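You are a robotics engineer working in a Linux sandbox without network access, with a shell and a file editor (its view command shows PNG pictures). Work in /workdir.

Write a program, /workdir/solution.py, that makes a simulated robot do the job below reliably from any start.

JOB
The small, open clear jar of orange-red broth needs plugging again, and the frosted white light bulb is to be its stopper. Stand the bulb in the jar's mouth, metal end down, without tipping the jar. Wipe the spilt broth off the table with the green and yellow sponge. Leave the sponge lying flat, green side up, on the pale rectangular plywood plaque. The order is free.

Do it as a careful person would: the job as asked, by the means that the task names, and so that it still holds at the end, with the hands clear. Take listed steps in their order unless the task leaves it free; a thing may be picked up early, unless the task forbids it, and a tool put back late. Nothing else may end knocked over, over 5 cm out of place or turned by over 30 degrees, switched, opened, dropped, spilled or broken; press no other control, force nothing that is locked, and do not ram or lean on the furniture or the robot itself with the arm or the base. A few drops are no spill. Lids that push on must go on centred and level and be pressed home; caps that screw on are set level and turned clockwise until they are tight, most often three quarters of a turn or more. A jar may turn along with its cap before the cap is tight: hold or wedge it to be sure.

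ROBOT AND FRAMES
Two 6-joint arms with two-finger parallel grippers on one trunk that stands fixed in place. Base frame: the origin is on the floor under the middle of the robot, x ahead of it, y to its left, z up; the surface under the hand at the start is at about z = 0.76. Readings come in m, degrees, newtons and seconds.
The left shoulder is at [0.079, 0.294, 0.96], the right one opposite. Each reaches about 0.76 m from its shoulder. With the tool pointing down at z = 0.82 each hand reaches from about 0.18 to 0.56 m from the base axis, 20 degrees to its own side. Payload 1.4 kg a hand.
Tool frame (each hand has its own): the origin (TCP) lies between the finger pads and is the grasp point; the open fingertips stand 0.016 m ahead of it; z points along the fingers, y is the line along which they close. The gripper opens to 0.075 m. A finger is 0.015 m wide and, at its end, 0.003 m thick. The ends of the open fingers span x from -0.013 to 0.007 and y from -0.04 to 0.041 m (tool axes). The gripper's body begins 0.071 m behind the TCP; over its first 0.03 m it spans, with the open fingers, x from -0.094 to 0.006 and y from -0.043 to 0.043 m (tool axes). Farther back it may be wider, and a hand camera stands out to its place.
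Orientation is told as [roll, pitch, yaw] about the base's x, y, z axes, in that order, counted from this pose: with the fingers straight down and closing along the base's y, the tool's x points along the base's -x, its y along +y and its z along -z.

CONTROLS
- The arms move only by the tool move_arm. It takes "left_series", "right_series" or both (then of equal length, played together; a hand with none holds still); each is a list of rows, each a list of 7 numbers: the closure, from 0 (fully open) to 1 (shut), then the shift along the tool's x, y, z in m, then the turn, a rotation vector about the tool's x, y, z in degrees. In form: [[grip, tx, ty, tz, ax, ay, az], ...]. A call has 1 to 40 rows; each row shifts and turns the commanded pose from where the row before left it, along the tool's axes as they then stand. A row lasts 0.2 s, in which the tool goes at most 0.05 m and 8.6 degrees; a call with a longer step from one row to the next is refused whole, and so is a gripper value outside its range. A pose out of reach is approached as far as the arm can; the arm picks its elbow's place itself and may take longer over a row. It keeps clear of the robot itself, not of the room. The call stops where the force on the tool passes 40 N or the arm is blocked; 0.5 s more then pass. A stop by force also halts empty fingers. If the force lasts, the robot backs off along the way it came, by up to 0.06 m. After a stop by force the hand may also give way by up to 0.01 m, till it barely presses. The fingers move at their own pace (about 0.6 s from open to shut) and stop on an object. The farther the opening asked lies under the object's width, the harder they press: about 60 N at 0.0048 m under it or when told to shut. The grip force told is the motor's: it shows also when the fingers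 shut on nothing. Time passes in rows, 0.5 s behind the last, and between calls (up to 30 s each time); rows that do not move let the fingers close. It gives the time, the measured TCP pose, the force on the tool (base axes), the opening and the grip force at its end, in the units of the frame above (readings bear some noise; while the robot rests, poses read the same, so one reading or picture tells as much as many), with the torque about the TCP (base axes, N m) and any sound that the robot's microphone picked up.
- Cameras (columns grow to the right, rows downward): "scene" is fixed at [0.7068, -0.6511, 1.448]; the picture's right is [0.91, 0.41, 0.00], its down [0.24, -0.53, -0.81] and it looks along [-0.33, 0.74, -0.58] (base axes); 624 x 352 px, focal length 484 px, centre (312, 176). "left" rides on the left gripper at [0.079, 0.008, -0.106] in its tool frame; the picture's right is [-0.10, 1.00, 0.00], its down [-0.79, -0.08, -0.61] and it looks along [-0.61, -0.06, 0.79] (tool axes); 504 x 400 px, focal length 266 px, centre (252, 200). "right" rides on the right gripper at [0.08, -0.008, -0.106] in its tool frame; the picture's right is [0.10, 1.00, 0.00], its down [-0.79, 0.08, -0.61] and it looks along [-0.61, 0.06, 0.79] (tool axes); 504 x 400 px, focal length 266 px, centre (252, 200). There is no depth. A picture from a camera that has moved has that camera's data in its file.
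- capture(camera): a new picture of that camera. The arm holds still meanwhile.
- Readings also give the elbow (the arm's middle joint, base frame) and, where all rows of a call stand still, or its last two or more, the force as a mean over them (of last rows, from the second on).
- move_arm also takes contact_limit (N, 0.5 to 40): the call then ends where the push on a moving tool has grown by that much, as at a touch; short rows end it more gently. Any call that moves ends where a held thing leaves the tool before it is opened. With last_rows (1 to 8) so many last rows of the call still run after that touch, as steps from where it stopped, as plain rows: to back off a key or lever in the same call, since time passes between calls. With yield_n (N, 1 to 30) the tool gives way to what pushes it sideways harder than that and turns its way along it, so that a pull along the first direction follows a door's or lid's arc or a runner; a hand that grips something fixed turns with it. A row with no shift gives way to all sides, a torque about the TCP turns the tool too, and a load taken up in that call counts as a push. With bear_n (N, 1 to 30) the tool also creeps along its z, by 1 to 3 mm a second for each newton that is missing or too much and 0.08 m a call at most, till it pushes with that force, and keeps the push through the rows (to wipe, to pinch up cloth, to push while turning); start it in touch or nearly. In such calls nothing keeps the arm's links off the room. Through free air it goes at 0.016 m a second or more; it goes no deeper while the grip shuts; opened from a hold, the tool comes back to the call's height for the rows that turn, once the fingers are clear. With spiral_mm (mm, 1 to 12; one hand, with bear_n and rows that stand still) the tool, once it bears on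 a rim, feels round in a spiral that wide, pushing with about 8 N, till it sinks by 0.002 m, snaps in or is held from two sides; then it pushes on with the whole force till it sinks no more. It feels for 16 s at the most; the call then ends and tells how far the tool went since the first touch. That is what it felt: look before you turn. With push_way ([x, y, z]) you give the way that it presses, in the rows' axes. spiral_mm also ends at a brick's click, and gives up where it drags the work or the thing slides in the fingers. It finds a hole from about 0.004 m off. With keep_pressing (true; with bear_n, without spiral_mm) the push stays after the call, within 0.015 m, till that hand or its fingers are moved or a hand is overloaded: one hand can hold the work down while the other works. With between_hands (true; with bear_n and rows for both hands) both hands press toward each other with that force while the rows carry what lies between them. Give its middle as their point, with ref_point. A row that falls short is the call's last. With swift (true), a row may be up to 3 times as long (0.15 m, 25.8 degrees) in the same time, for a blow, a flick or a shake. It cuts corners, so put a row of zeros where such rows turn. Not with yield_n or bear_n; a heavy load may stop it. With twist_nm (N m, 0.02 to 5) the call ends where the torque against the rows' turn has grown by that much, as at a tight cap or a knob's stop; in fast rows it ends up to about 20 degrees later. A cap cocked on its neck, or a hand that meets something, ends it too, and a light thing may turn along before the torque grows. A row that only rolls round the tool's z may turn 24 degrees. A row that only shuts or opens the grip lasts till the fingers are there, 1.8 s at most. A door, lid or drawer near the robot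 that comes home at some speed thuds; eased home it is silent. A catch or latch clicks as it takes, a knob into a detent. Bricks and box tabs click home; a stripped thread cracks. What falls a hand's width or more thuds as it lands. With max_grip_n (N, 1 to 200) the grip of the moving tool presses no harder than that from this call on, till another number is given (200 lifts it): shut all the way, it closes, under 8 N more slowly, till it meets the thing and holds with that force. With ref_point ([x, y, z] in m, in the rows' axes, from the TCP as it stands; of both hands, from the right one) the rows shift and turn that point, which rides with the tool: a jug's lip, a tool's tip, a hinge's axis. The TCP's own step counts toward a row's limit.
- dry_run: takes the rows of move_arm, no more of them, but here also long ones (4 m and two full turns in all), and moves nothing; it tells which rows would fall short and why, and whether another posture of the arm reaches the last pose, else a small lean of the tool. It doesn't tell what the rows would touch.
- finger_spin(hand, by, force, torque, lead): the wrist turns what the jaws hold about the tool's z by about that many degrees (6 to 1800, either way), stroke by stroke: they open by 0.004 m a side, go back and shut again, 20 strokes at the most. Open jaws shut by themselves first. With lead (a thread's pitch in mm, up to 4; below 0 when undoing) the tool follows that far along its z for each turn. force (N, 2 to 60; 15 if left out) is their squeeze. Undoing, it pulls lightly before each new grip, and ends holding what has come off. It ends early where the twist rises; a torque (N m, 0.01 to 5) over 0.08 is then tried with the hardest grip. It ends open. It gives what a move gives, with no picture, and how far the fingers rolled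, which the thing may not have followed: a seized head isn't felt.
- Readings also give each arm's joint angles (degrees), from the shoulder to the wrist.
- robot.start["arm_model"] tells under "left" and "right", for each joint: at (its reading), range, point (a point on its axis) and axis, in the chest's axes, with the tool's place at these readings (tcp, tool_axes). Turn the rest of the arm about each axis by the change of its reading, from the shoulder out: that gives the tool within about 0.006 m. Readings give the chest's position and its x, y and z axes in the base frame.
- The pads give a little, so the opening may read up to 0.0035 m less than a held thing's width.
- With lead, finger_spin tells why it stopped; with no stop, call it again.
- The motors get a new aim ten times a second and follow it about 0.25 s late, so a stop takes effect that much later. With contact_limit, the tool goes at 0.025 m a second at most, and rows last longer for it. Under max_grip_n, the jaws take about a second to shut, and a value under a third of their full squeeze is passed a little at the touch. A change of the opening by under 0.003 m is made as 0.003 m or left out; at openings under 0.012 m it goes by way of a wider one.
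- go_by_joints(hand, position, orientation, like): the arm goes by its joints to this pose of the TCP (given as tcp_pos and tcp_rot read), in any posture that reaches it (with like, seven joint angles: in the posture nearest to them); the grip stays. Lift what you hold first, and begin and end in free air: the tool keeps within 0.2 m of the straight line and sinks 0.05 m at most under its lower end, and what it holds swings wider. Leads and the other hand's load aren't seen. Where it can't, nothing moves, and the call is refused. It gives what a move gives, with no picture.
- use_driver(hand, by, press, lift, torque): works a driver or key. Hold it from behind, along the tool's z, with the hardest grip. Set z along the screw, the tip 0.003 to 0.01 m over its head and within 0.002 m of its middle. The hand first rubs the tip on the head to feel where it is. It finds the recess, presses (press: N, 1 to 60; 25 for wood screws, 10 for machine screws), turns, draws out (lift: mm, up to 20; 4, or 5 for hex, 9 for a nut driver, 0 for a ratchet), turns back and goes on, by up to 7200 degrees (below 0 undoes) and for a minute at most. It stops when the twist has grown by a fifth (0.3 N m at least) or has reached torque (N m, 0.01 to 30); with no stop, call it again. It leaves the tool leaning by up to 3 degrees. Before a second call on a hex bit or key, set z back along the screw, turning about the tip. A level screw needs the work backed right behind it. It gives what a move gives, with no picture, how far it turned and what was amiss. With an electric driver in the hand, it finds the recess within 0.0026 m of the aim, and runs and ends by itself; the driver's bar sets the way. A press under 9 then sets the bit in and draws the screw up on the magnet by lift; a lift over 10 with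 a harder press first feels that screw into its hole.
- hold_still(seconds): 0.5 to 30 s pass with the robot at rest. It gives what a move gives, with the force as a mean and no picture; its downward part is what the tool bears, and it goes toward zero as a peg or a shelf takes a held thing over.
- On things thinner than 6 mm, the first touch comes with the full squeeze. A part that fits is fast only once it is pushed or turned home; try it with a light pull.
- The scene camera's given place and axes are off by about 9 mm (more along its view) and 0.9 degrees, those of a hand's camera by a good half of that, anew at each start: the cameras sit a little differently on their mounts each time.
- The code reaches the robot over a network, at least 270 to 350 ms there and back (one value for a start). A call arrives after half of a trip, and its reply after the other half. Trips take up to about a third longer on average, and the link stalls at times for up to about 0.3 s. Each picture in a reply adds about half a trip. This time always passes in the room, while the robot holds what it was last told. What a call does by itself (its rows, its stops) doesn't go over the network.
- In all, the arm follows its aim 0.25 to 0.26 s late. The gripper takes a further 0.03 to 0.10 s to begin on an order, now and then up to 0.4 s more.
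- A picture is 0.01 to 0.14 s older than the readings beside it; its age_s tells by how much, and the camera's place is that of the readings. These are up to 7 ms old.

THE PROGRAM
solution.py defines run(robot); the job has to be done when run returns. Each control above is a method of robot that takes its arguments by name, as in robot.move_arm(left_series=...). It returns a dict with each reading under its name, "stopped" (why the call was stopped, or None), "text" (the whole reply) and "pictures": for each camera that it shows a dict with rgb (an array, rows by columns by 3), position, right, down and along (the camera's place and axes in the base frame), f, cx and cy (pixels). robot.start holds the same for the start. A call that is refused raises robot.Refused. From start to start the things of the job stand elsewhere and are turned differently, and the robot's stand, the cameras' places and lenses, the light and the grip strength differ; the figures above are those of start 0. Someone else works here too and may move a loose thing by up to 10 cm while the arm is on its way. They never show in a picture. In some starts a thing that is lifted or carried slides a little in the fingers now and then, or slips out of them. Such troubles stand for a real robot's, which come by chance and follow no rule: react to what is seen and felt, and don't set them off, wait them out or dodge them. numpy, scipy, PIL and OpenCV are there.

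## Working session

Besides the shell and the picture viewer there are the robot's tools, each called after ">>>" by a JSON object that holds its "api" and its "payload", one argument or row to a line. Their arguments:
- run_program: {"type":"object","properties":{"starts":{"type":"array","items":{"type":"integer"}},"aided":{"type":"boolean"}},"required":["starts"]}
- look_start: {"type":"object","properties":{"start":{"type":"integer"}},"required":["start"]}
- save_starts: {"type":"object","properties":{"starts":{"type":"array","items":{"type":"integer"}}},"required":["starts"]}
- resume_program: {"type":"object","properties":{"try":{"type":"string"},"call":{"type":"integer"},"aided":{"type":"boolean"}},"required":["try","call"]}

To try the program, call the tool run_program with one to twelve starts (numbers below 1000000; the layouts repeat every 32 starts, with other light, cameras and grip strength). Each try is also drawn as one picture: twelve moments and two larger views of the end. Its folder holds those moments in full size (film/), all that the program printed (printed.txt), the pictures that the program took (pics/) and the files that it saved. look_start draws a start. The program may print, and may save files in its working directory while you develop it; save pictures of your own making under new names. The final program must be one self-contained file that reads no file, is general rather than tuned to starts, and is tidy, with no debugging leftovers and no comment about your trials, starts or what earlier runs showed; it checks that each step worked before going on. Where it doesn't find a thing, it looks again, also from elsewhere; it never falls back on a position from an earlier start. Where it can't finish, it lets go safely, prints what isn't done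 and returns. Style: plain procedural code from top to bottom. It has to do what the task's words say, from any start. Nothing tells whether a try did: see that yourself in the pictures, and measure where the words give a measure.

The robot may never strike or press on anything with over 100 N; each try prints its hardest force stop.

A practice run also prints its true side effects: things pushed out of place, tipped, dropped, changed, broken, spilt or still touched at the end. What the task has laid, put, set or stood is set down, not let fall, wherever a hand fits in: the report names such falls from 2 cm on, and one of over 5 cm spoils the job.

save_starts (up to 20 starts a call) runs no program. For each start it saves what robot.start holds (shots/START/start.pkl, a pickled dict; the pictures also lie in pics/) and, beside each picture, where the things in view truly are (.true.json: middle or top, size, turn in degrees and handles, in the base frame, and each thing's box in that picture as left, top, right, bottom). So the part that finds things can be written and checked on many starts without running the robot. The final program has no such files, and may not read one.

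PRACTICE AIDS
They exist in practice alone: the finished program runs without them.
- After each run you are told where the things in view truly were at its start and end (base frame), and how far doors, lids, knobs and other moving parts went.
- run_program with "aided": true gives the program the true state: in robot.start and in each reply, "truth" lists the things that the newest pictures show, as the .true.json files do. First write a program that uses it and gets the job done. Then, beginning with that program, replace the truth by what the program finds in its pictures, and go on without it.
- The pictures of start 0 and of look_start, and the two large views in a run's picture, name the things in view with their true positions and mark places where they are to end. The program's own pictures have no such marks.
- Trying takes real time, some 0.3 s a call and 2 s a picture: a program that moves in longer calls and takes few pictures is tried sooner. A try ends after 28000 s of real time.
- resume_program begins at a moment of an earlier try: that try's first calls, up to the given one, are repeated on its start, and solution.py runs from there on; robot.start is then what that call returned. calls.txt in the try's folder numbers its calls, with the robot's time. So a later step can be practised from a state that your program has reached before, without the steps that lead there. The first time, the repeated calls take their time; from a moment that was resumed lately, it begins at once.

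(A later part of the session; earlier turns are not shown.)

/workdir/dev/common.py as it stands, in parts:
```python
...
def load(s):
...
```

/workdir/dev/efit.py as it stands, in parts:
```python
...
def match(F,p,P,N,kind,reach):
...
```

>>> {"api": "run_program", "payload": {
  "starts": [0,1,2,3,4,5],
  "aided": true
}}

```text
start 0: the program ran to its end; ended at 197 s after 88 calls; force stops 2, the hardest at 40 N; side effects: sponge was laid on the spill, not wiped over it; picture: runs/025_start0/film.png
truly, at the start (base frame, m): frosted bulb middle [0.53, -0.14, 0.817], turned -90.0 degrees; bead jar top [0.673, 0.026, 0.764], turned 81.0 degrees; sponge middle [0.488, 0.24, 0.776]; plywood plaque top [0.369, -0.055, 0.772], turned 50.0 degrees; plywood plaque middle [0.369, -0.055, 0.766], turned 138.0 degrees; bead jar middle [0.673, 0.026, 0.809], turned 81.0 degrees; tweezers arm middle [0.651, -0.385, 0.764], turned to -0.0 degrees (shut 0.0, open 4.0); tweezers middle [0.661, -0.377, 0.764], turned -90.0 degrees; white mixing cup middle [0.53, -0.14, 0.79], turned -90.0 degrees; wide craft stick middle [0.714, 0.113, 0.761], turned -23.0 degrees
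truly, at the end (base frame, m): frosted bulb middle [0.591, -0.047, 0.813], turned -90.0 degrees; bead jar top [0.673, 0.026, 0.764], turned 81.0 degrees; sponge middle [0.488, 0.24, 0.776]; plywood plaque top [0.369, -0.055, 0.772], turned 50.0 degrees; plywood plaque middle [0.369, -0.055, 0.766], turned 138.0 degrees
truly, parts that move: tweezers arm turns from 0 (shut) to 4 (open) degrees: -0 at the start, -0 to -0 on the way, -0 at the end; glue gun trigger turns from 0 (shut) to 20 (open) degrees: -0 at the start, -0 to -0 on the way, -0 at the end
Trying again: the bulb does not show in the hand.
solution.py:1351: UserWarning: Gimbal lock detected. Setting third angle to zero since it is not possible to uniquely determine all angles.
  merits[kind] = plan_seating(world, hand, held)[1] if can_be_seated(offset) else -0.05
Trying again: stopped in row 19 (left hand): the force on the tool passed its limit at 40 N (the readings are from after the stop); the commanded pose is now the measured one.
Trying again: the arm cannot go there.
Trying again: the arm cannot go there.
Trying again: the arm cannot go there.
Trying again: the arm cannot go there.
Trying again: the arm cannot go there.
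Trying again: the arm cannot go there.
Trying again: the arm cannot go there.
Trying again: the arm cannot go there.
Trying again: the arm cannot go there.
Trying again: the arm cannot go there.

start 1: the program ran to its end; ended at 175 s after 67 calls; force stops 0; side effects: sponge was laid on the spill, not wiped over it; picture: runs/025_start1/film.png
truly, at the start (base frame, m): frosted bulb middle [0.53, -0.14, 0.817], turned -90.0 degrees; bead jar top [0.508, 0.045, 0.764], turned 108.0 degrees; sponge middle [0.425, 0.16, 0.776]; plywood plaque top [0.378, -0.059, 0.772], turned -9.0 degrees; bead jar middle [0.508, 0.045, 0.809], turned 108.0 degrees; plywood plaque middle [0.378, -0.059, 0.766], turned 79.0 degrees; white mixing cup middle [0.53, -0.14, 0.79], turned -90.0 degrees; tweezers arm middle [0.651, -0.384, 0.764], turned to -0.0 degrees (shut 0.0, open 4.0); tweezers middle [0.661, -0.377, 0.764], turned -90.0 degrees
truly, at the end (base frame, m): frosted bulb middle [0.45, -0.104, 0.785], turned -51.0 degrees; bead jar top [0.508, 0.045, 0.764], turned 108.0 degrees; sponge middle [0.425, 0.16, 0.776]; plywood plaque top [0.378, -0.059, 0.772], turned -9.0 degrees; sanding block middle [0.605, 0.61, 0.775], turned -90.0 degrees
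truly, parts that move: tweezers arm turns from 0 (shut) to 4 (open) degrees: -0 at the start, -0 to -0 on the way, -0 at the end; glue gun trigger turns from 0 (shut) to 20 (open) degrees: -0 at the start, -0 to -0 on the way, -0 at the end
Trying again: the bulb does not show in the hand.
solution.py:1351: UserWarning: Gimbal lock detected. Setting third angle to zero since it is not possible to uniquely determine all angles.
  merits[kind] = plan_seating(world, hand, held)[1] if can_be_seated(offset) else -0.05
Giving up: could not get at the bulb.

start 2: the program ran to its end; ended at 201 s after 77 calls; force stops 0; side effects: sponge was laid on the spill, not wiped over it; picture: runs/025_start2/film.png
truly, at the start (base frame, m): frosted bulb middle [0.48, -0.19, 0.817], turned -90.0 degrees; bead jar top [0.633, -0.023, 0.764], turned 176.0 degrees; sponge middle [0.354, 0.171, 0.776]; plywood plaque top [0.412, 0.027, 0.772], turned -128.0 degrees; plywood plaque middle [0.412, 0.027, 0.766], turned -40.0 degrees; tweezers arm middle [0.601, -0.435, 0.764], turned to -0.0 degrees (shut 0.0, open 4.0); tweezers middle [0.611, -0.427, 0.764], turned -90.0 degrees; hard rubber glue board middle [0.64, -0.61, 0.761], turned -88.0 degrees; bead jar middle [0.633, -0.023, 0.809], turned 176.0 degrees; wide craft stick middle [0.664, 0.063, 0.761], turned -23.0 degrees; white mixing cup middle [0.48, -0.19, 0.79], turned -90.0 degrees; plywood disc middle [0.6, -0.8, 0.763], turned -50.0 degrees; plastic grass tuft middle [0.726, -0.467, 0.769], turned -102.0 degrees
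truly, at the end (base frame, m): frosted bulb middle [0.599, -0.162, 0.813], turned -90.0 degrees; bead jar top [0.633, -0.023, 0.764], turned 176.0 degrees; sponge middle [0.354, 0.171, 0.776]; plywood plaque top [0.412, 0.027, 0.772], turned -128.0 degrees; sanding block middle [0.555, 0.56, 0.775], turned -90.0 degrees; white mixing cup middle [0.48, -0.19, 0.79], turned -90.0 degrees; tweezers arm middle [0.601, -0.435, 0.764], turned to -0.0 degrees (shut 0.0, open 4.0); tweezers middle [0.611, -0.427, 0.764], turned -90.0 degrees
truly, parts that move: tweezers arm turns from 0 (shut) to 4 (open) degrees: -0 at the start, -0 to -0 on the way, -0 at the end; glue gun trigger turns from 0 (shut) to 20 (open) degrees: -0 at the start, -0 to -0 on the way, -0 at the end
Trying again: the bulb does not show in the hand.
solution.py:1351: UserWarning: Gimbal lock detected. Setting third angle to zero since it is not possible to uniquely determine all angles.
  merits[kind] = plan_seating(world, hand, held)[1] if can_be_seated(offset) else -0.05
Trying again: the arm cannot go there.
Trying again: the arm cannot go there.
Trying again: the arm cannot go there.
Trying again: the arm cannot go there.
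Trying again: the arm cannot go there.

start 3: the program ran to its end; ended at 185 s after 97 calls; force stops 0; side effects: mix cup was pushed out of place; sponge was laid on the spill, not wiped over it; picture: runs/025_start3/film.png
truly, at the start (base frame, m): frosted bulb middle [0.48, -0.09, 0.817], turned -90.0 degrees; bead jar top [0.474, 0.007, 0.764], turned 82.0 degrees; sponge middle [0.374, 0.167, 0.776]; plywood plaque top [0.322, -0.029, 0.772], turned -6.0 degrees; plywood plaque middle [0.322, -0.029, 0.766], turned 82.0 degrees; bead jar middle [0.474, 0.007, 0.809], turned 82.0 degrees; tweezers arm middle [0.601, -0.335, 0.764], turned to -0.0 degrees (shut 0.0, open 4.0); tweezers middle [0.611, -0.327, 0.764], turned -90.0 degrees; white mixing cup middle [0.48, -0.09, 0.79], turned -90.0 degrees; hard rubber glue board middle [0.64, -0.51, 0.761], turned -88.0 degrees
truly, at the end (base frame, m): frosted bulb middle [0.45, 0.033, 0.856], turned -154.0 degrees; bead jar top [0.449, 0.033, 0.764], turned 84.0 degrees; sponge middle [0.374, 0.167, 0.776]; plywood plaque top [0.322, -0.029, 0.772], turned -6.0 degrees; white mixing cup middle [0.457, -0.232, 0.79], turned -116.0 degrees; tweezers arm middle [0.601, -0.335, 0.764], turned to -0.0 degrees (shut 0.0, open 4.0); tweezers middle [0.611, -0.327, 0.764], turned -90.0 degrees; sanding block middle [0.555, 0.66, 0.775], turned -90.0 degrees
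truly, parts that move: tweezers arm turns from 0 (shut) to 4 (open) degrees: -0 at the start, -0 to -0 on the way, -0 at the end; glue gun trigger turns from 0 (shut) to 20 (open) degrees: -0 at the start, -0 to -0 on the way, -0 at the end
Trying again: the bulb does not show in the hand.
solution.py:1351: UserWarning: Gimbal lock detected. Setting third angle to zero since it is not possible to uniquely determine all angles.
  merits[kind] = plan_seating(world, hand, held)[1] if can_be_seated(offset) else -0.05
Trying again: the arm cannot go there.
Trying again: the arm cannot go there.

start 4: the program ran to its end; ended at 316 s after 148 calls; force stops 0; side effects: mix cup was pushed out of place; sponge was laid on the spill, not wiped over it; picture: runs/025_start4/film.png
truly, at the start (base frame, m): frosted bulb middle [0.53, -0.14, 0.817], turned -90.0 degrees; bead jar top [0.618, -0.032, 0.764], turned 85.0 degrees; sponge middle [0.372, 0.101, 0.776]; plywood plaque top [0.366, -0.082, 0.772], turned 95.0 degrees; plywood plaque middle [0.366, -0.082, 0.766], turned -177.0 degrees; bead jar middle [0.618, -0.032, 0.809], turned 85.0 degrees; wide craft stick middle [0.714, 0.113, 0.761], turned -23.0 degrees; tweezers arm middle [0.651, -0.385, 0.764], turned to -0.0 degrees (shut 0.0, open 4.0); tweezers middle [0.661, -0.377, 0.764], turned -90.0 degrees; white mixing cup middle [0.53, -0.14, 0.79], turned -90.0 degrees; hard rubber glue board middle [0.69, -0.56, 0.761], turned -88.0 degrees; plywood disc middle [0.65, -0.75, 0.763], turned -50.0 degrees
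truly, at the end (base frame, m): frosted bulb middle [0.64, -0.118, 0.785], turned -72.0 degrees; sponge middle [0.372, 0.101, 0.776]; plywood plaque top [0.366, -0.082, 0.772], turned 95.0 degrees
truly, parts that move: tweezers arm turns from 0 (shut) to 4 (open) degrees: -0 at the start, -0 to -0 on the way, -0 at the end; glue gun trigger turns from 0 (shut) to 20 (open) degrees: -0 at the start, -0 to -0 on the way, -0 at the end; glue stick in the gun slides from 0 (shut) to 45 (open) mm: -0 at the start, -0 to -0 on the way, -0 at the end
Trying again: the bulb does not show in the hand.
solution.py:1351: UserWarning: Gimbal lock detected. Setting third angle to zero since it is not possible to uniquely determine all angles.
  merits[kind] = plan_seating(world, hand, held)[1] if can_be_seated(offset) else -0.05
Trying again: something is in the hand's way.
Trying again: the arm cannot go there.
Trying again: something is in the hand's way.
Trying again: something is in the hand's way.
Trying again: something is in the hand's way.

start 5: the program ran to its end; ended at 180 s after 75 calls; force stops 0; side effects: sponge was laid on the spill, not wiped over it; picture: runs/025_start5/film.png
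truly, at the start (base frame, m): frosted bulb middle [0.43, -0.14, 0.817], turned -90.0 degrees; bead jar top [0.55, -0.088, 0.764], turned -119.0 degrees; sponge middle [0.4, 0.27, 0.776]; plywood plaque top [0.312, -0.074, 0.772], turned -178.0 degrees; plywood plaque middle [0.312, -0.074, 0.766], turned -90.0 degrees; wide craft stick middle [0.614, 0.113, 0.761], turned -23.0 degrees; bead jar middle [0.55, -0.088, 0.809], turned -119.0 degrees; white mixing cup middle [0.43, -0.14, 0.79], turned -90.0 degrees; tweezers arm middle [0.551, -0.385, 0.764], turned to -0.0 degrees (shut 0.0, open 4.0); tweezers middle [0.561, -0.377, 0.764], turned -90.0 degrees; hard rubber glue board middle [0.59, -0.56, 0.761], turned -88.0 degrees
truly, at the end (base frame, m): frosted bulb middle [0.524, -0.144, 0.813], turned -90.0 degrees; bead jar top [0.55, -0.088, 0.764], turned -119.0 degrees; sponge middle [0.4, 0.27, 0.776]; plywood plaque top [0.312, -0.074, 0.772], turned -178.0 degrees; sanding block middle [0.505, 0.61, 0.775], turned -90.0 degrees; tweezers arm middle [0.551, -0.385, 0.764], turned to -0.0 degrees (shut 0.0, open 4.0); tweezers middle [0.561, -0.377, 0.764], turned -90.0 degrees; white mixing cup middle [0.43, -0.14, 0.79], turned -90.0 degrees; hard rubber glue board middle [0.59, -0.56, 0.761], turned -88.0 degrees; turntable plate middle [0.63, 0.55, 0.803], turned to -0.0 degrees (shut 0.0, open 360.0); plywood plaque middle [0.312, -0.074, 0.766], turned -90.0 degrees
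truly, parts that move: tweezers arm turns from 0 (shut) to 4 (open) degrees: -0 at the start, -0 to -0 on the way, -0 at the end; turntable plate turns from 0 (shut) to 360 (open) degrees: -0 at the start, -0 to -0 on the way, -0 at the end; glue gun trigger turns from 0 (shut) to 20 (open) degrees: -0 at the start, -0 to -0 on the way, -0 at the end
Trying again: the bulb does not show in the hand.
solution.py:1351: UserWarning: Gimbal lock detected. Setting third angle to zero since it is not possible to uniquely determine all angles.
  merits[kind] = plan_seating(world, hand, held)[1] if can_be_seated(offset) else -0.05
Trying again: the arm cannot go there.
Trying again: the arm cannot go there.
Trying again: the arm cannot go there.
Trying again: the arm cannot go there.
Trying again: the arm cannot go there.
```

```bash
cd /workdir; for s in 0 2; do echo == $s; awk '/DROP/{f=1} f' runs/025_start$s/log.txt | grep -v " held \|> " | cut -c1-140 | sed 's/ F \[.*\] w/ w/' | tr -s ' ' | head -48; done
```

```text
== 0
[23] DROP at [ 0.59 -0.053]
[24] mv r 12 [ 0.592 -0.054 0.951 18.044 65.477 -0.214] w 0.0 17.1 t 54.5 heard: thud
[25] bulbfit 0.20 [ -7.4 -0.4 -12.3] [ 6. -3.] true tilt 0.0
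[25] !! seat_bulb Setback the bulb does not show in the hand
[26] mv r 3 [ 0.592 -0.054 0.951 18.044 65.477 -0.215] w 0.0746 0.1 t 57.4 
[27] mv r 13 [ 0.298 -0.219 0.981 30.177 25.291 0.075] w 0.0746 0.1 t 60.9 
[29] look s:ja,pl,sp,st r:ja,pl,sp,st | ja(2,-11) pl(3,-6) sp(6,-11) st(1,-12) 1.8s
[30] mv r 8 [ 0.422 -0.24 0.949 49.546 39.616 0.457] w 0.0746 0.0 t 66.2 
[32] look s:ja,pl,sp,st r:ja,pl,sp,st | ja(2,-11) pl(3,-6) sp(6,-11) st(2,-13) 1.9s
[33] mv r 11 [ 0.32 -0.101 0.968 10.346 30.006 -0.203] w 0.0746 0.2 t 72.1 
[35] look s:ja,pl,sp,st r:bu,ja,pl,sp,st | bu(114,19) ja(1,-12) pl(2,-7) sp(4,-11) st(1,-13) 1.7s
[36] mv r 13 [ 0.249 -0.448 0.991 -25.223 9.688 0.391] w 0.0746 0.0 t 80.1 
[37] mv l 10 [ 0.331 0.181 0.973 -24.5 19.5 -0.2 ] w 0.0749 0.1 t 83.0 
[39] look s:ja,pl,sp,st l:bu,ja,pl,sp,st | bu(90,-76) ja(0,-10) pl(1,-6) sp(3,-10) st(-0,-11) 1.9s
[40] mv l 8 [ 0.4 0.122 0.961 -39.93 30.278 -0.295] w 0.0749 0.1 t 88.4 
[42] look s:ja,pl,sp,st l:bu,ja,pl,st | bu(90,-87) ja(-0,-10) pl(1,-6) sp(3,-10) st(-1,-11) 1.5s
[43] mv l 14 [ 0.476 -0.056 0.863 17.933 25.014 -0.32 ] w 0.0749 0.1 t 95.3 
[44] mv l 18 [ 0.478 -0.054 0.883 18.654 25.751 -1.567] w 0.0749 0.0 t 99.8 
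[45] mv l 18 [ 0.469 -0.048 0.836 16.446 23.094 3.833] w 0.0749 0.1 t 104.2 
[46] mv l 20 [ 0.481 -0.055 0.885 18.901 26.27 -2.235] w 0.0749 0.1 t 109.0 
[47] mv l 17 [ 0.475 -0.053 0.853 17.71 24.278 0.83 ] w 0.0749 0.1 t 113.2 
[49] look s:ja,pl,sp,st l:bu,ja,st | bu(214,6) ja(-4,-7) pl(-3,-4) sp(-1,-7) st(-4,-7) 1.4s
[50] mv l 40 [ 0.544 0. 0.853 73.076 5.359 -11.943] w 0.0749 0.2 t 121.0 stopped in row 19 (left hand): the force o
[50] !! pick_bulb Setback stopped in row 19 (left hand): the force on the tool passed its limit at 40 N (the readings are from after the sto
[51] mv l 9 [ 0.545 -0. 0.855 72.884 5.243 -12.44 ] w 0.0749 0.0 t 122.4 stopped in row 3 (left hand): the force on 
[51] !! recover Setback stopped in row 3 (left hand): the force on the tool passed its limit at 40 N (the readings are from after the stop);
[52] mv l 22 [0.255 0.42 1.001 9.864 9.006 1.393] w 0.0749 0.0 t 127.7 
[53] mv r 18 [ 0.301 -0.221 0.977 29.963 24.764 -0.665] w 0.0746 0.1 t 132.2 
[55] look s:ja,pl,sp,st r:ja,pl,sp,st | ja(-4,-6) pl(-2,-4) sp(-2,-7) st(-5,-6) 1.9s
[56] mv r 9 [ 0.42 -0.238 0.951 50.099 40.049 -0.084] w 0.0746 0.1 t 137.8 
[58] look s:ja,pl,sp,st r:ja,pl,sp,st | ja(-4,-6) pl(-2,-4) sp(-2,-7) st(-4,-7) 2.1s
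[59] mv r 12 [ 0.32 -0.101 0.969 10.28 29.853 0.119] w 0.0746 0.1 t 144.1 
[61] look s:ja,pl,sp,st r:bu,ja,pl,sp,st | bu(107,24) ja(-4,-6) pl(-2,-4) sp(-2,-7) st(-5,-7) 2.8s
[62] mv r 15 [ 0.577 -0.135 0.886 71.753 25.051 -0.106] w 0.0746 0.0 t 153.7 
[63] mv r 12 [ 0.581 -0.135 0.886 72.38 25.319 -0.844] w 0.0746 0.0 t 157.0 
[64] mv r 11 [ 0.576 -0.136 0.881 71.822 24.705 0.615] w 0.0746 0.0 t 160.0 
[65] mv r 12 [ 0.579 -0.134 0.885 72.366 25.139 -0.528] w 0.0746 0.0 t 163.2 
[66] mv r 11 [ 0.578 -0.135 0.881 71.739 24.767 0.113] w 0.0746 0.0 t 166.2 
[68] look s:ja,pl,st r:bu,ja,st | bu(-305,506) ja(-2,-5) pl(-1,-3) st(-3,-5) 1.8s
[69] mv r 37 [ 0.188 0.204 0.866 -19.459 -9.187 0.664] w 0.0746 0.1 t 176.4 
[69] !! pick_bulb Setback the arm cannot go there
[70] mv r 9 [ 0.188 0.204 0.866 -19.459 -9.187 0.664] w 0.0746 0.1 t 177.4 
[70] !! recover Setback the arm cannot go there
[71] mv r 22 [ 0.188 0.204 0.866 -19.459 -9.187 0.664] w 0.0746 0.0 t 178.5 
[71] !! look_around Setback the arm cannot go there
[72] mv r 9 [ 0.188 0.204 0.866 -19.459 -9.187 0.664] w 0.0746 0.1 t 179.6 
[72] !! recover Setback the arm cannot go there
[73] mv r 22 [ 0.188 0.204 0.866 -19.459 -9.187 0.664] w 0.0746 0.1 t 180.7 
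== 2
[25] DROP at [ 0.6 -0.169]
[26] mv r 12 [ 0.601 -0.17 0.948 14.302 50.187 -0.037] w 0.0 15.2 t 57.2 heard: thud
[27] bulbfit 0.12 [15.3 -0. -1. ] [11. -1.] true tilt 0.0
[27] !! seat_bulb Setback the bulb does not show in the hand
[28] mv r 3 [ 0.601 -0.17 0.948 14.302 50.187 -0.037] w 0.075 0.1 t 59.8 
[29] mv r 3 [ 0.602 -0.169 0.96 14.308 50.087 -0.045] w 0.075 0.1 t 61.2 
[30] mv r 12 [ 0.301 -0.218 0.984 30.04 25.552 -0.425] w 0.075 0.0 t 64.5 
[32] look s:ja,pl,sp,st r:bu,ja,pl,sp,st | bu(92,31) ja(2,-5) pl(3,-5) sp(4,-7) st(1,-6) 1.8s
[33] mv r 15 [ 0.591 -0.223 0.885 68.896 24.874 0.191] w 0.075 0.0 t 73.9 
[34] mv r 9 [ 0.587 -0.225 0.892 68.694 24.764 0.488] w 0.075 0.0 t 76.5 
[35] mv r 9 [ 0.591 -0.223 0.887 69.197 25.274 0.102] w 0.075 0.0 t 79.2 
[36] mv r 9 [ 0.592 -0.225 0.908 69.615 25.937 -1.884] w 0.075 0.1 t 81.8 
[37] mv r 8 [ 0.585 -0.224 0.87 68.18 23.802 2.463] w 0.075 0.0 t 84.3 
[39] look s:ja,pl,sp,st r:bu,ja,pl,sp,st | bu(34,66) ja(3,-4) pl(4,-5) sp(6,-7) st(2,-5) 2.2s
[40] mv r 40 [ 0.517 -0.169 0.873 1.618 1.625 1.715] w 0.075 0.0 t 93.5 
[40] !! pick_bulb Setback the arm cannot go there
[41] mv r 9 [ 0.51 -0.17 0.888 1.618 1.624 1.715] w 0.075 0.0 t 94.7 
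[41] !! recover Setback the arm cannot go there
[42] mv r 12 [ 0.3 -0.22 0.98 29.754 25.562 0.224] w 0.075 0.1 t 98.0 
[44] look s:ja,pl,sp,st r:bu,ja,pl,sp,st | bu(94,32) ja(3,-4) pl(4,-4) sp(5,-6) st(2,-5) 1.6s
[45] mv r 14 [ 0.592 -0.222 0.886 69.045 24.958 -0.206] w 0.075 0.1 t 106.8 
[46] mv r 9 [ 0.589 -0.222 0.904 69.35 25.284 -0.998] w 0.075 0.1 t 109.5 
[47] mv r 9 [ 0.588 -0.223 0.867 68.435 24.088 1.868] w 0.075 0.1 t 112.1 
[48] mv r 10 [ 0.589 -0.223 0.904 69.245 25.675 -0.783] w 0.075 0.1 t 114.5 
[48] !! pick_bulb Setback the arm cannot go there
[49] mv r 7 [ 0.568 -0.224 0.936 68.536 24.818 0.995] w 0.075 0.0 t 116.7 
[50] mv r 11 [ 0.301 -0.221 0.976 30.261 25.46 -0.379] w 0.075 0.0 t 119.8 
[52] look s:ja,pl,sp,st r:bu,ja,pl,sp,st | bu(100,35) ja(3,-4) pl(4,-4) sp(5,-6) st(2,-5) 1.6s
[53] mv r 13 [ 0.595 -0.215 0.886 59.521 24.421 0.765] w 0.075 0.1 t 128.4 
[54] mv r 8 [ 0.6 -0.212 0.905 60.822 26.091 -1.28 ] w 0.075 0.1 t 130.9 
[55] mv r 7 [ 0.6 -0.212 0.905 60.822 26.091 -1.28 ] w 0.075 0.2 t 131.9 
[55] !! pick_bulb Setback the arm cannot go there
[56] mv r 7 [ 0.582 -0.214 0.958 61.324 26.724 -2.261] w 0.075 0.0 t 134.2 
[57] mv r 11 [ 0.3 -0.222 0.983 30.461 25.696 0.188] w 0.075 0.0 t 137.3 
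[59] look s:ja,pl,sp,st r:bu,ja,pl,sp,st | bu(94,33) ja(3,-4) pl(4,-4) sp(5,-6) st(2,-5) 1.6s
[60] mv r 40 [ 0.51 -0.21 0.938 98.478 -9.738 0.185] w 0.075 0.1 t 148.1 
[60] !! pick_bulb Setback the arm cannot go there
[61] mv r 4 [ 0.509 -0.21 0.938 98.477 -9.742 0.285] w 0.075 0.0 t 149.4 
[61] !! recover Setback the arm cannot go there
[62] mv r 25 [ 0.299 -0.221 0.983 30.966 25.57 -0.836] w 0.075 0.0 t 155.2 
[64] look s:ja,pl,sp,st r:bu,ja,pl,sp,st | bu(96,33) ja(3,-4) pl(4,-4) sp(5,-6) st(2,-5) 1.8s
[65] mv r 14 [ 0.591 -0.222 0.885 68.922 24.859 -0.209] w 0.075 0.1 t 164.9 
[66] mv r 9 [ 0.591 -0.222 0.901 69.324 25.389 -1.092] w 0.075 0.0 t 167.6 
[67] mv r 9 [ 0.59 -0.221 0.875 68.717 24.508 1.18 ] w 0.075 0.1 t 170.2 
[68] mv r 10 [ 0.59 -0.223 0.907 69.223 25.593 -1.184] w 0.075 0.0 t 173.1 
[69] mv r 9 [ 0.591 -0.222 0.875 69.12 24.52 0.776] w 0.075 0.0 t 175.7 
[71] look s:ja,pl,sp,st r:ja,pl,sp,st | ja(2,-4) pl(4,-5) sp(5,-7) st(2,-5) 2.1s
[72] mv r 14 [ 0.302 -0.219 0.984 29.88 24.927 0.236] w 0.075 0.0 t 182.5 
```

```bash
cd /workdir; sed -n '/^\[19\] look/,/^\[30\] look/p' runs/017_start107/log.txt | cut -c1-200; python - <<'E'
import pickle
R=pickle.load(open('/workdir/runs/025_start0/rec.pkl','rb'))
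for i in (49,68,69,70):
    k,a,r=R['calls'][i]; print(i+1,k,r['text'][:700].split('time:')[0], r['right_joint angles'], r['left_joint angles']); print()
E
```

```text
[19] look s:bu,ja,pl,sp,st l:pl,sp,st | bu[ 0.48  -0.083  0.84   0.   ] ja[ 0.574  0.014  0.843 -0.   ] pl[0.376 0.113 0.772 6.541] sp[  0.408   0.29    0.792 143.411] st[  0.661   0.168   0.762 156.9
[20]  mv l 4 [  0.41    0.292   0.819 -36.163  20.412   0.332] F [-1  2  2] w 0.075 0.0 t 42.8 
[21]  mv l 4 [  0.409   0.292   0.801 -36.465  20.2     0.224] F [1 1 2] w 0.075 0.0 t 44.5 
[22]  mv l 4 [  0.408   0.291   0.784 -36.583  19.992  -0.378] F [0 0 2] w 0.075 0.1 t 46.2 
[23]  mv l 3 [  0.408   0.29    0.784 -36.582  19.895  -0.378] F [-2  1  3] w 0.0381 8.1 t 48.1 
[24]  mv l 4 [  0.402   0.29    0.794 -36.201  18.608  -1.381] F [ 0  0 -3] w 0.038 7.8 t 49.8 
[25]  mv l 5 [  0.408   0.29    0.825 -36.766  20.301   0.226] F [ 0  0 -2] w 0.0428 0.8 t 51.7 
[25] !! pick_sponge Setback the sponge slipped out of the hand
[25] > recover
[26]  mv l 3 [  0.408   0.289   0.825 -36.769  20.301   0.127] F [ 1  1 -3] w 0.075 0.1 t 53.4 
[27]  mv l 9 [  0.408   0.289   0.904 -36.768  20.201   0.125] F [ 0  1 -3] w 0.075 0.2 t 56.1 
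[27] > clean_up
[27] > look_around left
[28]  mv l 7 [  0.33    0.18    0.98  -25.417  20.585   0.256] F [ 0  2 -3] w 0.075 0.0 t 58.5 
[30] look s:bu,ja,pl,sp,st l:ja,pl,sp | bu[ 0.479 -0.083  0.84   0.   ] ja[0.573 0.014 0.843 0.   ] pl[0.386 0.113 0.772 6.81 ] sp[  0.408   0.289   0.792 143.166] st[  0.66    0.168   0.762 156.949] 
50 move_arm  [-36.3, -5.8, 0.0, 106.2, 69.8, 89.2, -8.8] [30.5, 67.6, 0.0, 25.7, 71.6, 97.6, 101.2]

69 move_arm  [68.6, 70.7, 0.0, 21.4, 87.3, 82.9, 90.6] [-28.2, -12.0, 0.0, 109.5, 69.0, 88.3, -19.1]

70 move_arm  [68.6, 70.7, 0.0, 21.3, 87.3, 82.9, 90.6] [-28.2, -12.0, 0.0, 109.5, 69.0, 88.3, -19.1]

71 move_arm  [68.6, 70.7, 0.0, 21.3, 87.3, 82.9, 90.6] [-28.2, -12.0, 0.0, 109.5, 69.0, 88.3, -19.1]
```

```bash
cd /workdir; python - <<'E'
import pickle,re
R=pickle.load(open('/workdir/runs/025_start0/rec.pkl','rb'))
for i in (49,68,69,70):
    k,a,r=R['calls'][i]; print(i+1,[l for l in r['text'].splitlines() if not re.match(r'(left|right|chest|time)[_ :]',l)]); print()
R=pickle.load(open('/workdir/runs/025_start2/rec.pkl','rb'))
for i in (39,40,47,54):
    k,a,r=R['calls'][i]; print(i+1,[l for l in r['text'].splitlines() if not re.match(r'(left|right|chest|time)[_ :]',l)]); print()
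print(R['start']['arm_model']['right']['range'])
E
```

```text
50 ['stops so far: 1, the hardest at 40 N', 'stopped in row 19 (left hand): the force on the tool passed its limit at 40 N (the readings are from after the stop); the commanded pose is now the measured one']

69 ['stops so far: 2, the hardest at 40 N']

70 ['stops so far: 2, the hardest at 40 N']

71 ['stops so far: 2, the hardest at 40 N']

40 []

41 []

48 []

55 []

[[-148.0, 173.0], [-88.0, 118.0], [0.0, 0.0], [2.0, 175.0], [-88.0, 88.0], [2.0, 178.0], [-118.0, 118.0]]
```

```bash
cd /workdir; python - <<'E'
import pickle,re
R=pickle.load(open('/workdir/runs/025_start0/rec.pkl','rb'))
for i in (68,69,70):
    k,a,r=R['calls'][i]; print(i+1,[l for l in r['text'].splitlines() if 'reach' in l]); print()
R=pickle.load(open('/workdir/runs/025_start2/rec.pkl','rb'))
for i in (39,40,47,54,55):
    k,a,r=R['calls'][i]; print(i+1,[l for l in r['text'].splitlines() if 'reach' in l], r['right_joint angles']); print()
E
```

```text
69 ["right hand out of reach, approached as far as the arm can: row 29 (row 29: the arm would meet the robot's body; short by 0.007 m and 2.0 degrees)"]

70 ["right hand out of reach, approached as far as the arm can: row 1 (row 1: the arm would meet the robot's body; short by 0.011 m and 1.0 degrees)"]

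71 ["right hand out of reach, approached as far as the arm can: row 1 (row 1: the arm would meet the robot's body; short by 0.023 m and 0.0 degrees)"]

40 ['right hand out of reach, approached as far as the arm can: row 21 (row 21: joint 4 at its end (1 is at the shoulder); short by 0.005 m and 4.0 degrees)'] [15.1, 68.1, 0.0, 23.0, 87.6, 89.3, 10.6]

41 ['right hand out of reach, approached as far as the arm can: row 2 (row 2: joint 4 at its end (1 is at the shoulder); short by 0.011 m and 0.0 degrees)'] [15.1, 64.2, 0.0, 27.3, 87.2, 89.3, 10.6]

48 ['right hand out of reach, approached as far as the arm can: row 6 (row 6: joint 4 at its end (1 is at the shoulder); short by 0.004 m and 0.0 degrees)'] [5.9, 68.5, 0.0, 14.9, 84.7, 67.9, -63.3]

55 ["right hand out of reach, approached as far as the arm can: row 1 (row 1: the arm can't take that pose from this posture; short by 0.015 m and 3.0 degrees)"] [7.2, 67.9, 0.0, 16.4, 79.5, 70.2, -53.1]

56 [] [7.2, 62.4, 0.0, 14.7, 85.5, 70.2, -53.1]
```

```bash
cd /workdir; for s in 1 3 4; do echo == $s; awk '/DROP/{f=1} f' runs/025_start$s/log.txt | grep -v " held \|\] > [^pst]" | cut -c1-170 | sed 's/ F \[.*\] w/ w/; s/ t [0-9.]* / /; s/ \(ja\|pl\|sp\|st\)([-0-9,]*)//g' | tr -s ' ' | head -36; done
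```

```text
== 1
[23] DROP at [ 0.482 -0.051]
[24] mv r 12 [ 0.482 -0.052 0.948 18.303 45.144 -0.013] w 0.0 40.1 heard: thud
[24] > seat_bulb right
[25] bulbfit 0.10 [-1.3 -0.4 -9.4] [1. 0.] true tilt 77.0
[25] !! seat_bulb Setback the bulb does not show in the hand
[26] mv r 3 [ 0.482 -0.052 0.948 18.302 45.144 -0.012] w 0.0748 0.1 
[27] mv r 3 [ 0.483 -0.051 0.962 18.306 45.044 -0.016] w 0.0748 0.1 
[27] > plug_jar
[28] mv r 10 [ 0.3 -0.22 0.982 30.227 26.057 -0.374] w 0.0748 0.1 
[30] look s:bu,ja,pl,sp r:bu,ja,pl,sp,st | bu(-9,-23) 1.9s
[30] > pick_bulb right
[31] mv r 8 [ 0.393 -0.207 0.91 59.791 24.368 0.921] w 0.0748 0.0 
[33] look s:bu,ja,pl,sp r:bu,ja,pl,sp,st | bu(-9,-24) 2.2s
[34] mv r 6 [ 0.422 -0.172 0.865 63.372 25.094 -0.61 ] w 0.0748 0.1 
[36] look s:bu,ja,pl,sp r:bu,ja,pl,sp,st | bu(-9,-24) 1.8s
[37] mv r 6 [ 0.412 -0.164 0.865 50.664 14.967 0.094] w 0.0748 0.0 
[39] look s:bu,ja,pl,sp r:bu,ja,pl,st | bu(-8,-24) 1.7s
[40] mv r 3 [ 0.422 -0.153 0.826 53.895 14.946 0.281] w 0.0748 0.0 
[42] look s:bu,ja,pl,sp r:bu,ja,pl,st | bu(-8,-24) 1.8s
[43] mv r 17 [ 0.41 -0.133 0.824 9.263 15.067 -0.051] w 0.0748 0.1 
[45] look s:bu,ja,pl,sp r:bu,pl | bu(-7,-24) 1.3s
[46] mv r 20 [ 0.426 -0.155 0.826 59.995 25.059 -0.165] w 0.0748 0.1 
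[48] look s:bu,ja,pl,sp r:bu,ja,pl,st | bu(-8,-24) 2.1s
[49] mv r 34 [ 0.429 -0.099 0.824 -62.772 14.844 -0.09 ] w 0.0748 0.1 
[51] look s:ja,pl,sp r:bu,pl | bu(-7,-24) 1.2s
[52] mv r 34 [ 0.424 -0.156 0.823 56.703 24.772 0.031] w 0.0748 0.0 
[54] look s:ja,pl,sp r:bu,ja,pl,st | bu(-8,-24) 1.9s
[55] mv r 34 [ 0.437 -0.097 0.826 -77.913 14.892 0.588] w 0.0748 0.1 
[57] look s:ja,pl,sp r:bu,pl | bu(-8,-24) 1.4s
[58] mv r 37 [ 0.422 -0.155 0.824 56.896 24.619 0.235] w 0.0748 0.1 
[60] look s:bu,ja,pl,sp r:bu,ja,pl,st | bu(-8,-24) 2.1s
[61] mv r 20 [ 0.41 -0.128 0.826 2.855 15.295 -0.09 ] w 0.0748 0.0 
[63] look s:bu,ja,pl,sp r:bu,pl | bu(-7,-23) 2.1s
[64] mv r 21 [ 0.427 -0.155 0.823 59.84 24.777 0.23 ] w 0.0748 0.1 
[66] look s:bu,ja,pl,sp r:bu,ja,pl,st | bu(-8,-24) 1.9s
[66] !! pick_bulb Unfinished could not get at the bulb
== 3
[24] DROP at [ 0.476 -0.044]
[25] mv r 12 [ 0.477 -0.045 0.949 36.357 44.726 -0.22 ] w 0.0 13.2 
[25] > seat_bulb right
[26] TRUTH MOVED cup [ 0.48 -0.09 0.79 -90. 0. ] -> [ 0.457 -0.232 0.79 -116. 0. ]
[26] bulbfit 0.30 [-15.6 0.3 -9.1] [-12. 2.] true tilt 77.0
[26] !! seat_bulb Setback the bulb does not show in the hand
[27] mv r 3 [ 0.477 -0.045 0.949 36.451 44.627 -0.212] w 0.0749 0.2 
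[28] mv r 3 [ 0.478 -0.045 0.961 36.463 45.03 -0.131] w 0.0749 0.1 
[28] > plug_jar
[29] mv r 10 [ 0.302 -0.22 0.982 30.323 25.909 -0.015] w 0.0749 0.0 
[31] look s:ja,pl,sp,st r:bu,ja,pl,sp,st | bu(9,15) 1.7s
[31] > pick_bulb right
[32] mv r 9 [ 0.481 -0.079 0.912 50.795 14.744 0.131] w 0.0749 0.1 
[34] look s:bu,ja,pl,sp,st r:bu,ja,sp,st | bu(8,15) 1.5s
[35] mv r 11 [ 0.506 -0.041 0.87 48.34 15.432 0.004] w 0.0749 0.0 
[37] look s:bu,pl,st r:bu,ja,sp,st | bu(8,15) 1.4s
[38] mv r 3 [ 0.519 -0.032 0.819 44.917 14.897 -0.51 ] w 0.0749 0.0 
[39] mv r 2 [ 0.509 -0.032 0.821 44.622 13.725 0.607] w 0.0749 0.0 
[40] TRUTH MOVED bulb [ 0.529 -0.022 0.785 -58. 77. ] -> [ 0.533 -0.025 0.785 -57. 77. ]
[40] TRUTH MOVED jar [ 0.474 0.009 0.809 84. 0. ] -> [ 0.459 0.019 0.81 77. 2. ]
[41] look s:bu,pl,st r:bu,st | bu(9,14) 1.2s
[42] mv r 3 [ 0.522 -0.024 0.821 43.983 15.363 0.024] w 0.0749 0.0 
[43] mv r 4 [ 0.527 -0.02 0.799 42.694 14.158 0.419] w 0.0749 0.1 
[44] mv r 4 [ 0.524 -0.02 0.772 42.098 12.656 0.644] w 0.0749 0.1 
[45] mv r 4 [ 0.538 -0.014 0.814 42.012 17.519 -0.52 ] w 0.0749 0.0 
[46] mv r 3 [ 0.535 -0.014 0.805 42.108 16.623 -0.39 ] w 0.0749 0.1 
[47] mv r 3 [ 0.521 -0.025 0.775 41.797 11.655 0.673] w 0.0749 0.1 
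[48] mv r 5 [ 0.524 -0.022 0.777 42.096 12.551 0.451] w 0.0749 0.0 
[48] !! pick_bulb Setback the arm cannot go there
[49] mv r 9 [ 0.51 -0.031 0.847 41.996 11.954 0.569] w 0.0749 0.0 
[49] > plug_jar
[50] mv r 14 [ 0.299 -0.22 0.982 30.041 25.462 -0.031] w 0.0749 0.1 
[51] TRUTH MOVED jar [ 0.459 0.019 0.81 77. 2. ] -> [ 0.449 0.033 0.809 84. 0. ]
[52] EST MOVED jar [ 0.468 0.007 0.843 -0.001] -> [0.444 0.03 0.843 0. ]
[52] look s:bu,ja,pl,sp,st r:bu,ja,pl,sp,st | bu(10,13) 1.9s
[52] > pick_bulb right
== 4
[24] DROP at [ 0.588 -0.123]
[25] mv r 12 [ 0.587 -0.123 0.951 18.988 49.801 0.456] w 0.0 14.4 
[25] > seat_bulb right
[26] TRUTH MOVED cup [ 0.53 -0.14 0.79 -90. 0. ] -> [ 0.512 -0.146 0.79 -94. 0. ]
[26] bulbfit 0.08 [-2.3 0.4 2.5] [-1. 0.] true tilt 77.0
[26] !! seat_bulb Setback the bulb does not show in the hand
[27] mv r 3 [ 0.587 -0.123 0.95 18.988 49.801 0.455] w 0.0745 0.1 
[27] > plug_jar
[28] mv r 12 [ 0.3 -0.222 0.984 29.981 25.534 -0.312] w 0.0745 0.0 
[30] look s:ja,pl,sp,st r:bu,ja,pl,sp,st | bu(24,13) 2.1s
[30] > pick_bulb right
[31] mv r 11 [ 0.579 -0.136 0.914 27.397 25.016 0.132] w 0.0745 0.0 
[33] look s:bu,pl,sp,st r:bu,ja,st | bu(23,14) 1.5s
[34] mv r 8 [ 0.601 -0.121 0.849 20.742 23.057 0.004] w 0.0745 0.0 
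[35] mv r 4 [ 0.616 -0.116 0.889 21.163 28.746 -0.313] w 0.0745 0.1 
[36] mv r 4 [ 0.604 -0.118 0.846 20.843 23.078 0.302] w 0.0745 0.2 
[37] mv r 4 [ 0.61 -0.117 0.866 21.03 25.546 -0.216] w 0.0745 0.0 
[39] look s:pl,st r:bu,ja,st | bu(23,14) 1.3s
[40] mv r 8 [ 0.609 -0.118 0.807 26.825 22.16 0.59 ] w 0.0745 0.1 
[41] mv r 4 [ 0.627 -0.115 0.836 27.044 27.496 -0.494] w 0.0745 0.1 
[42] mv r 3 [ 0.621 -0.114 0.828 27.372 25.803 -0.244] w 0.0745 0.0 
[43] mv r 2 [ 0.606 -0.121 0.798 26.596 21.268 0.764] w 0.0745 0.0 
[44] mv r 5 [ 0.632 -0.111 0.858 27.465 29.966 -1.032] w 0.0745 0.0 
[46] look s:bu,pl,st r:bu,ja,st | bu(23,14) 1.5s
[47] mv r 4 [ 0.624 -0.113 0.816 27.688 26.439 -0.387] w 0.0745 0.0 
[48] mv r 4 [ 0.636 -0.108 0.853 29.551 30.949 -1.3 ] w 0.0745 0.0 
[49] mv r 7 [ 0.615 -0.115 0.788 28.992 23.634 0.221] w 0.0745 0.1 
[50] mv r 7 [ 0.632 -0.109 0.802 30.192 27.656 -0.698] w 0.0745 0.1 
[51] mv r 4 [ 0.603 -0.117 0.76 29.555 19.575 1.256] w 0.0745 0.0 
[52] mv r 8 [ 0.632 -0.106 0.818 30.231 28.555 -0.875] w 0.0745 0.0 
[53] mv r 5 [ 0.608 -0.117 0.755 29.694 20.651 0.956] w 0.0745 0.0 
[54] mv r 8 [ 0.633 -0.106 0.818 30.447 28.754 -0.805] w 0.0745 0.0 
[54] !! pick_bulb Setback something is in the hand's way
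[55] mv r 9 [ 0.613 -0.113 0.883 30.291 27.672 -0.497] w 0.0745 0.1 
[55] > plug_jar
[56] mv r 13 [ 0.3 -0.219 0.983 30.635 25.938 -0.284] w 0.0745 0.1 
```

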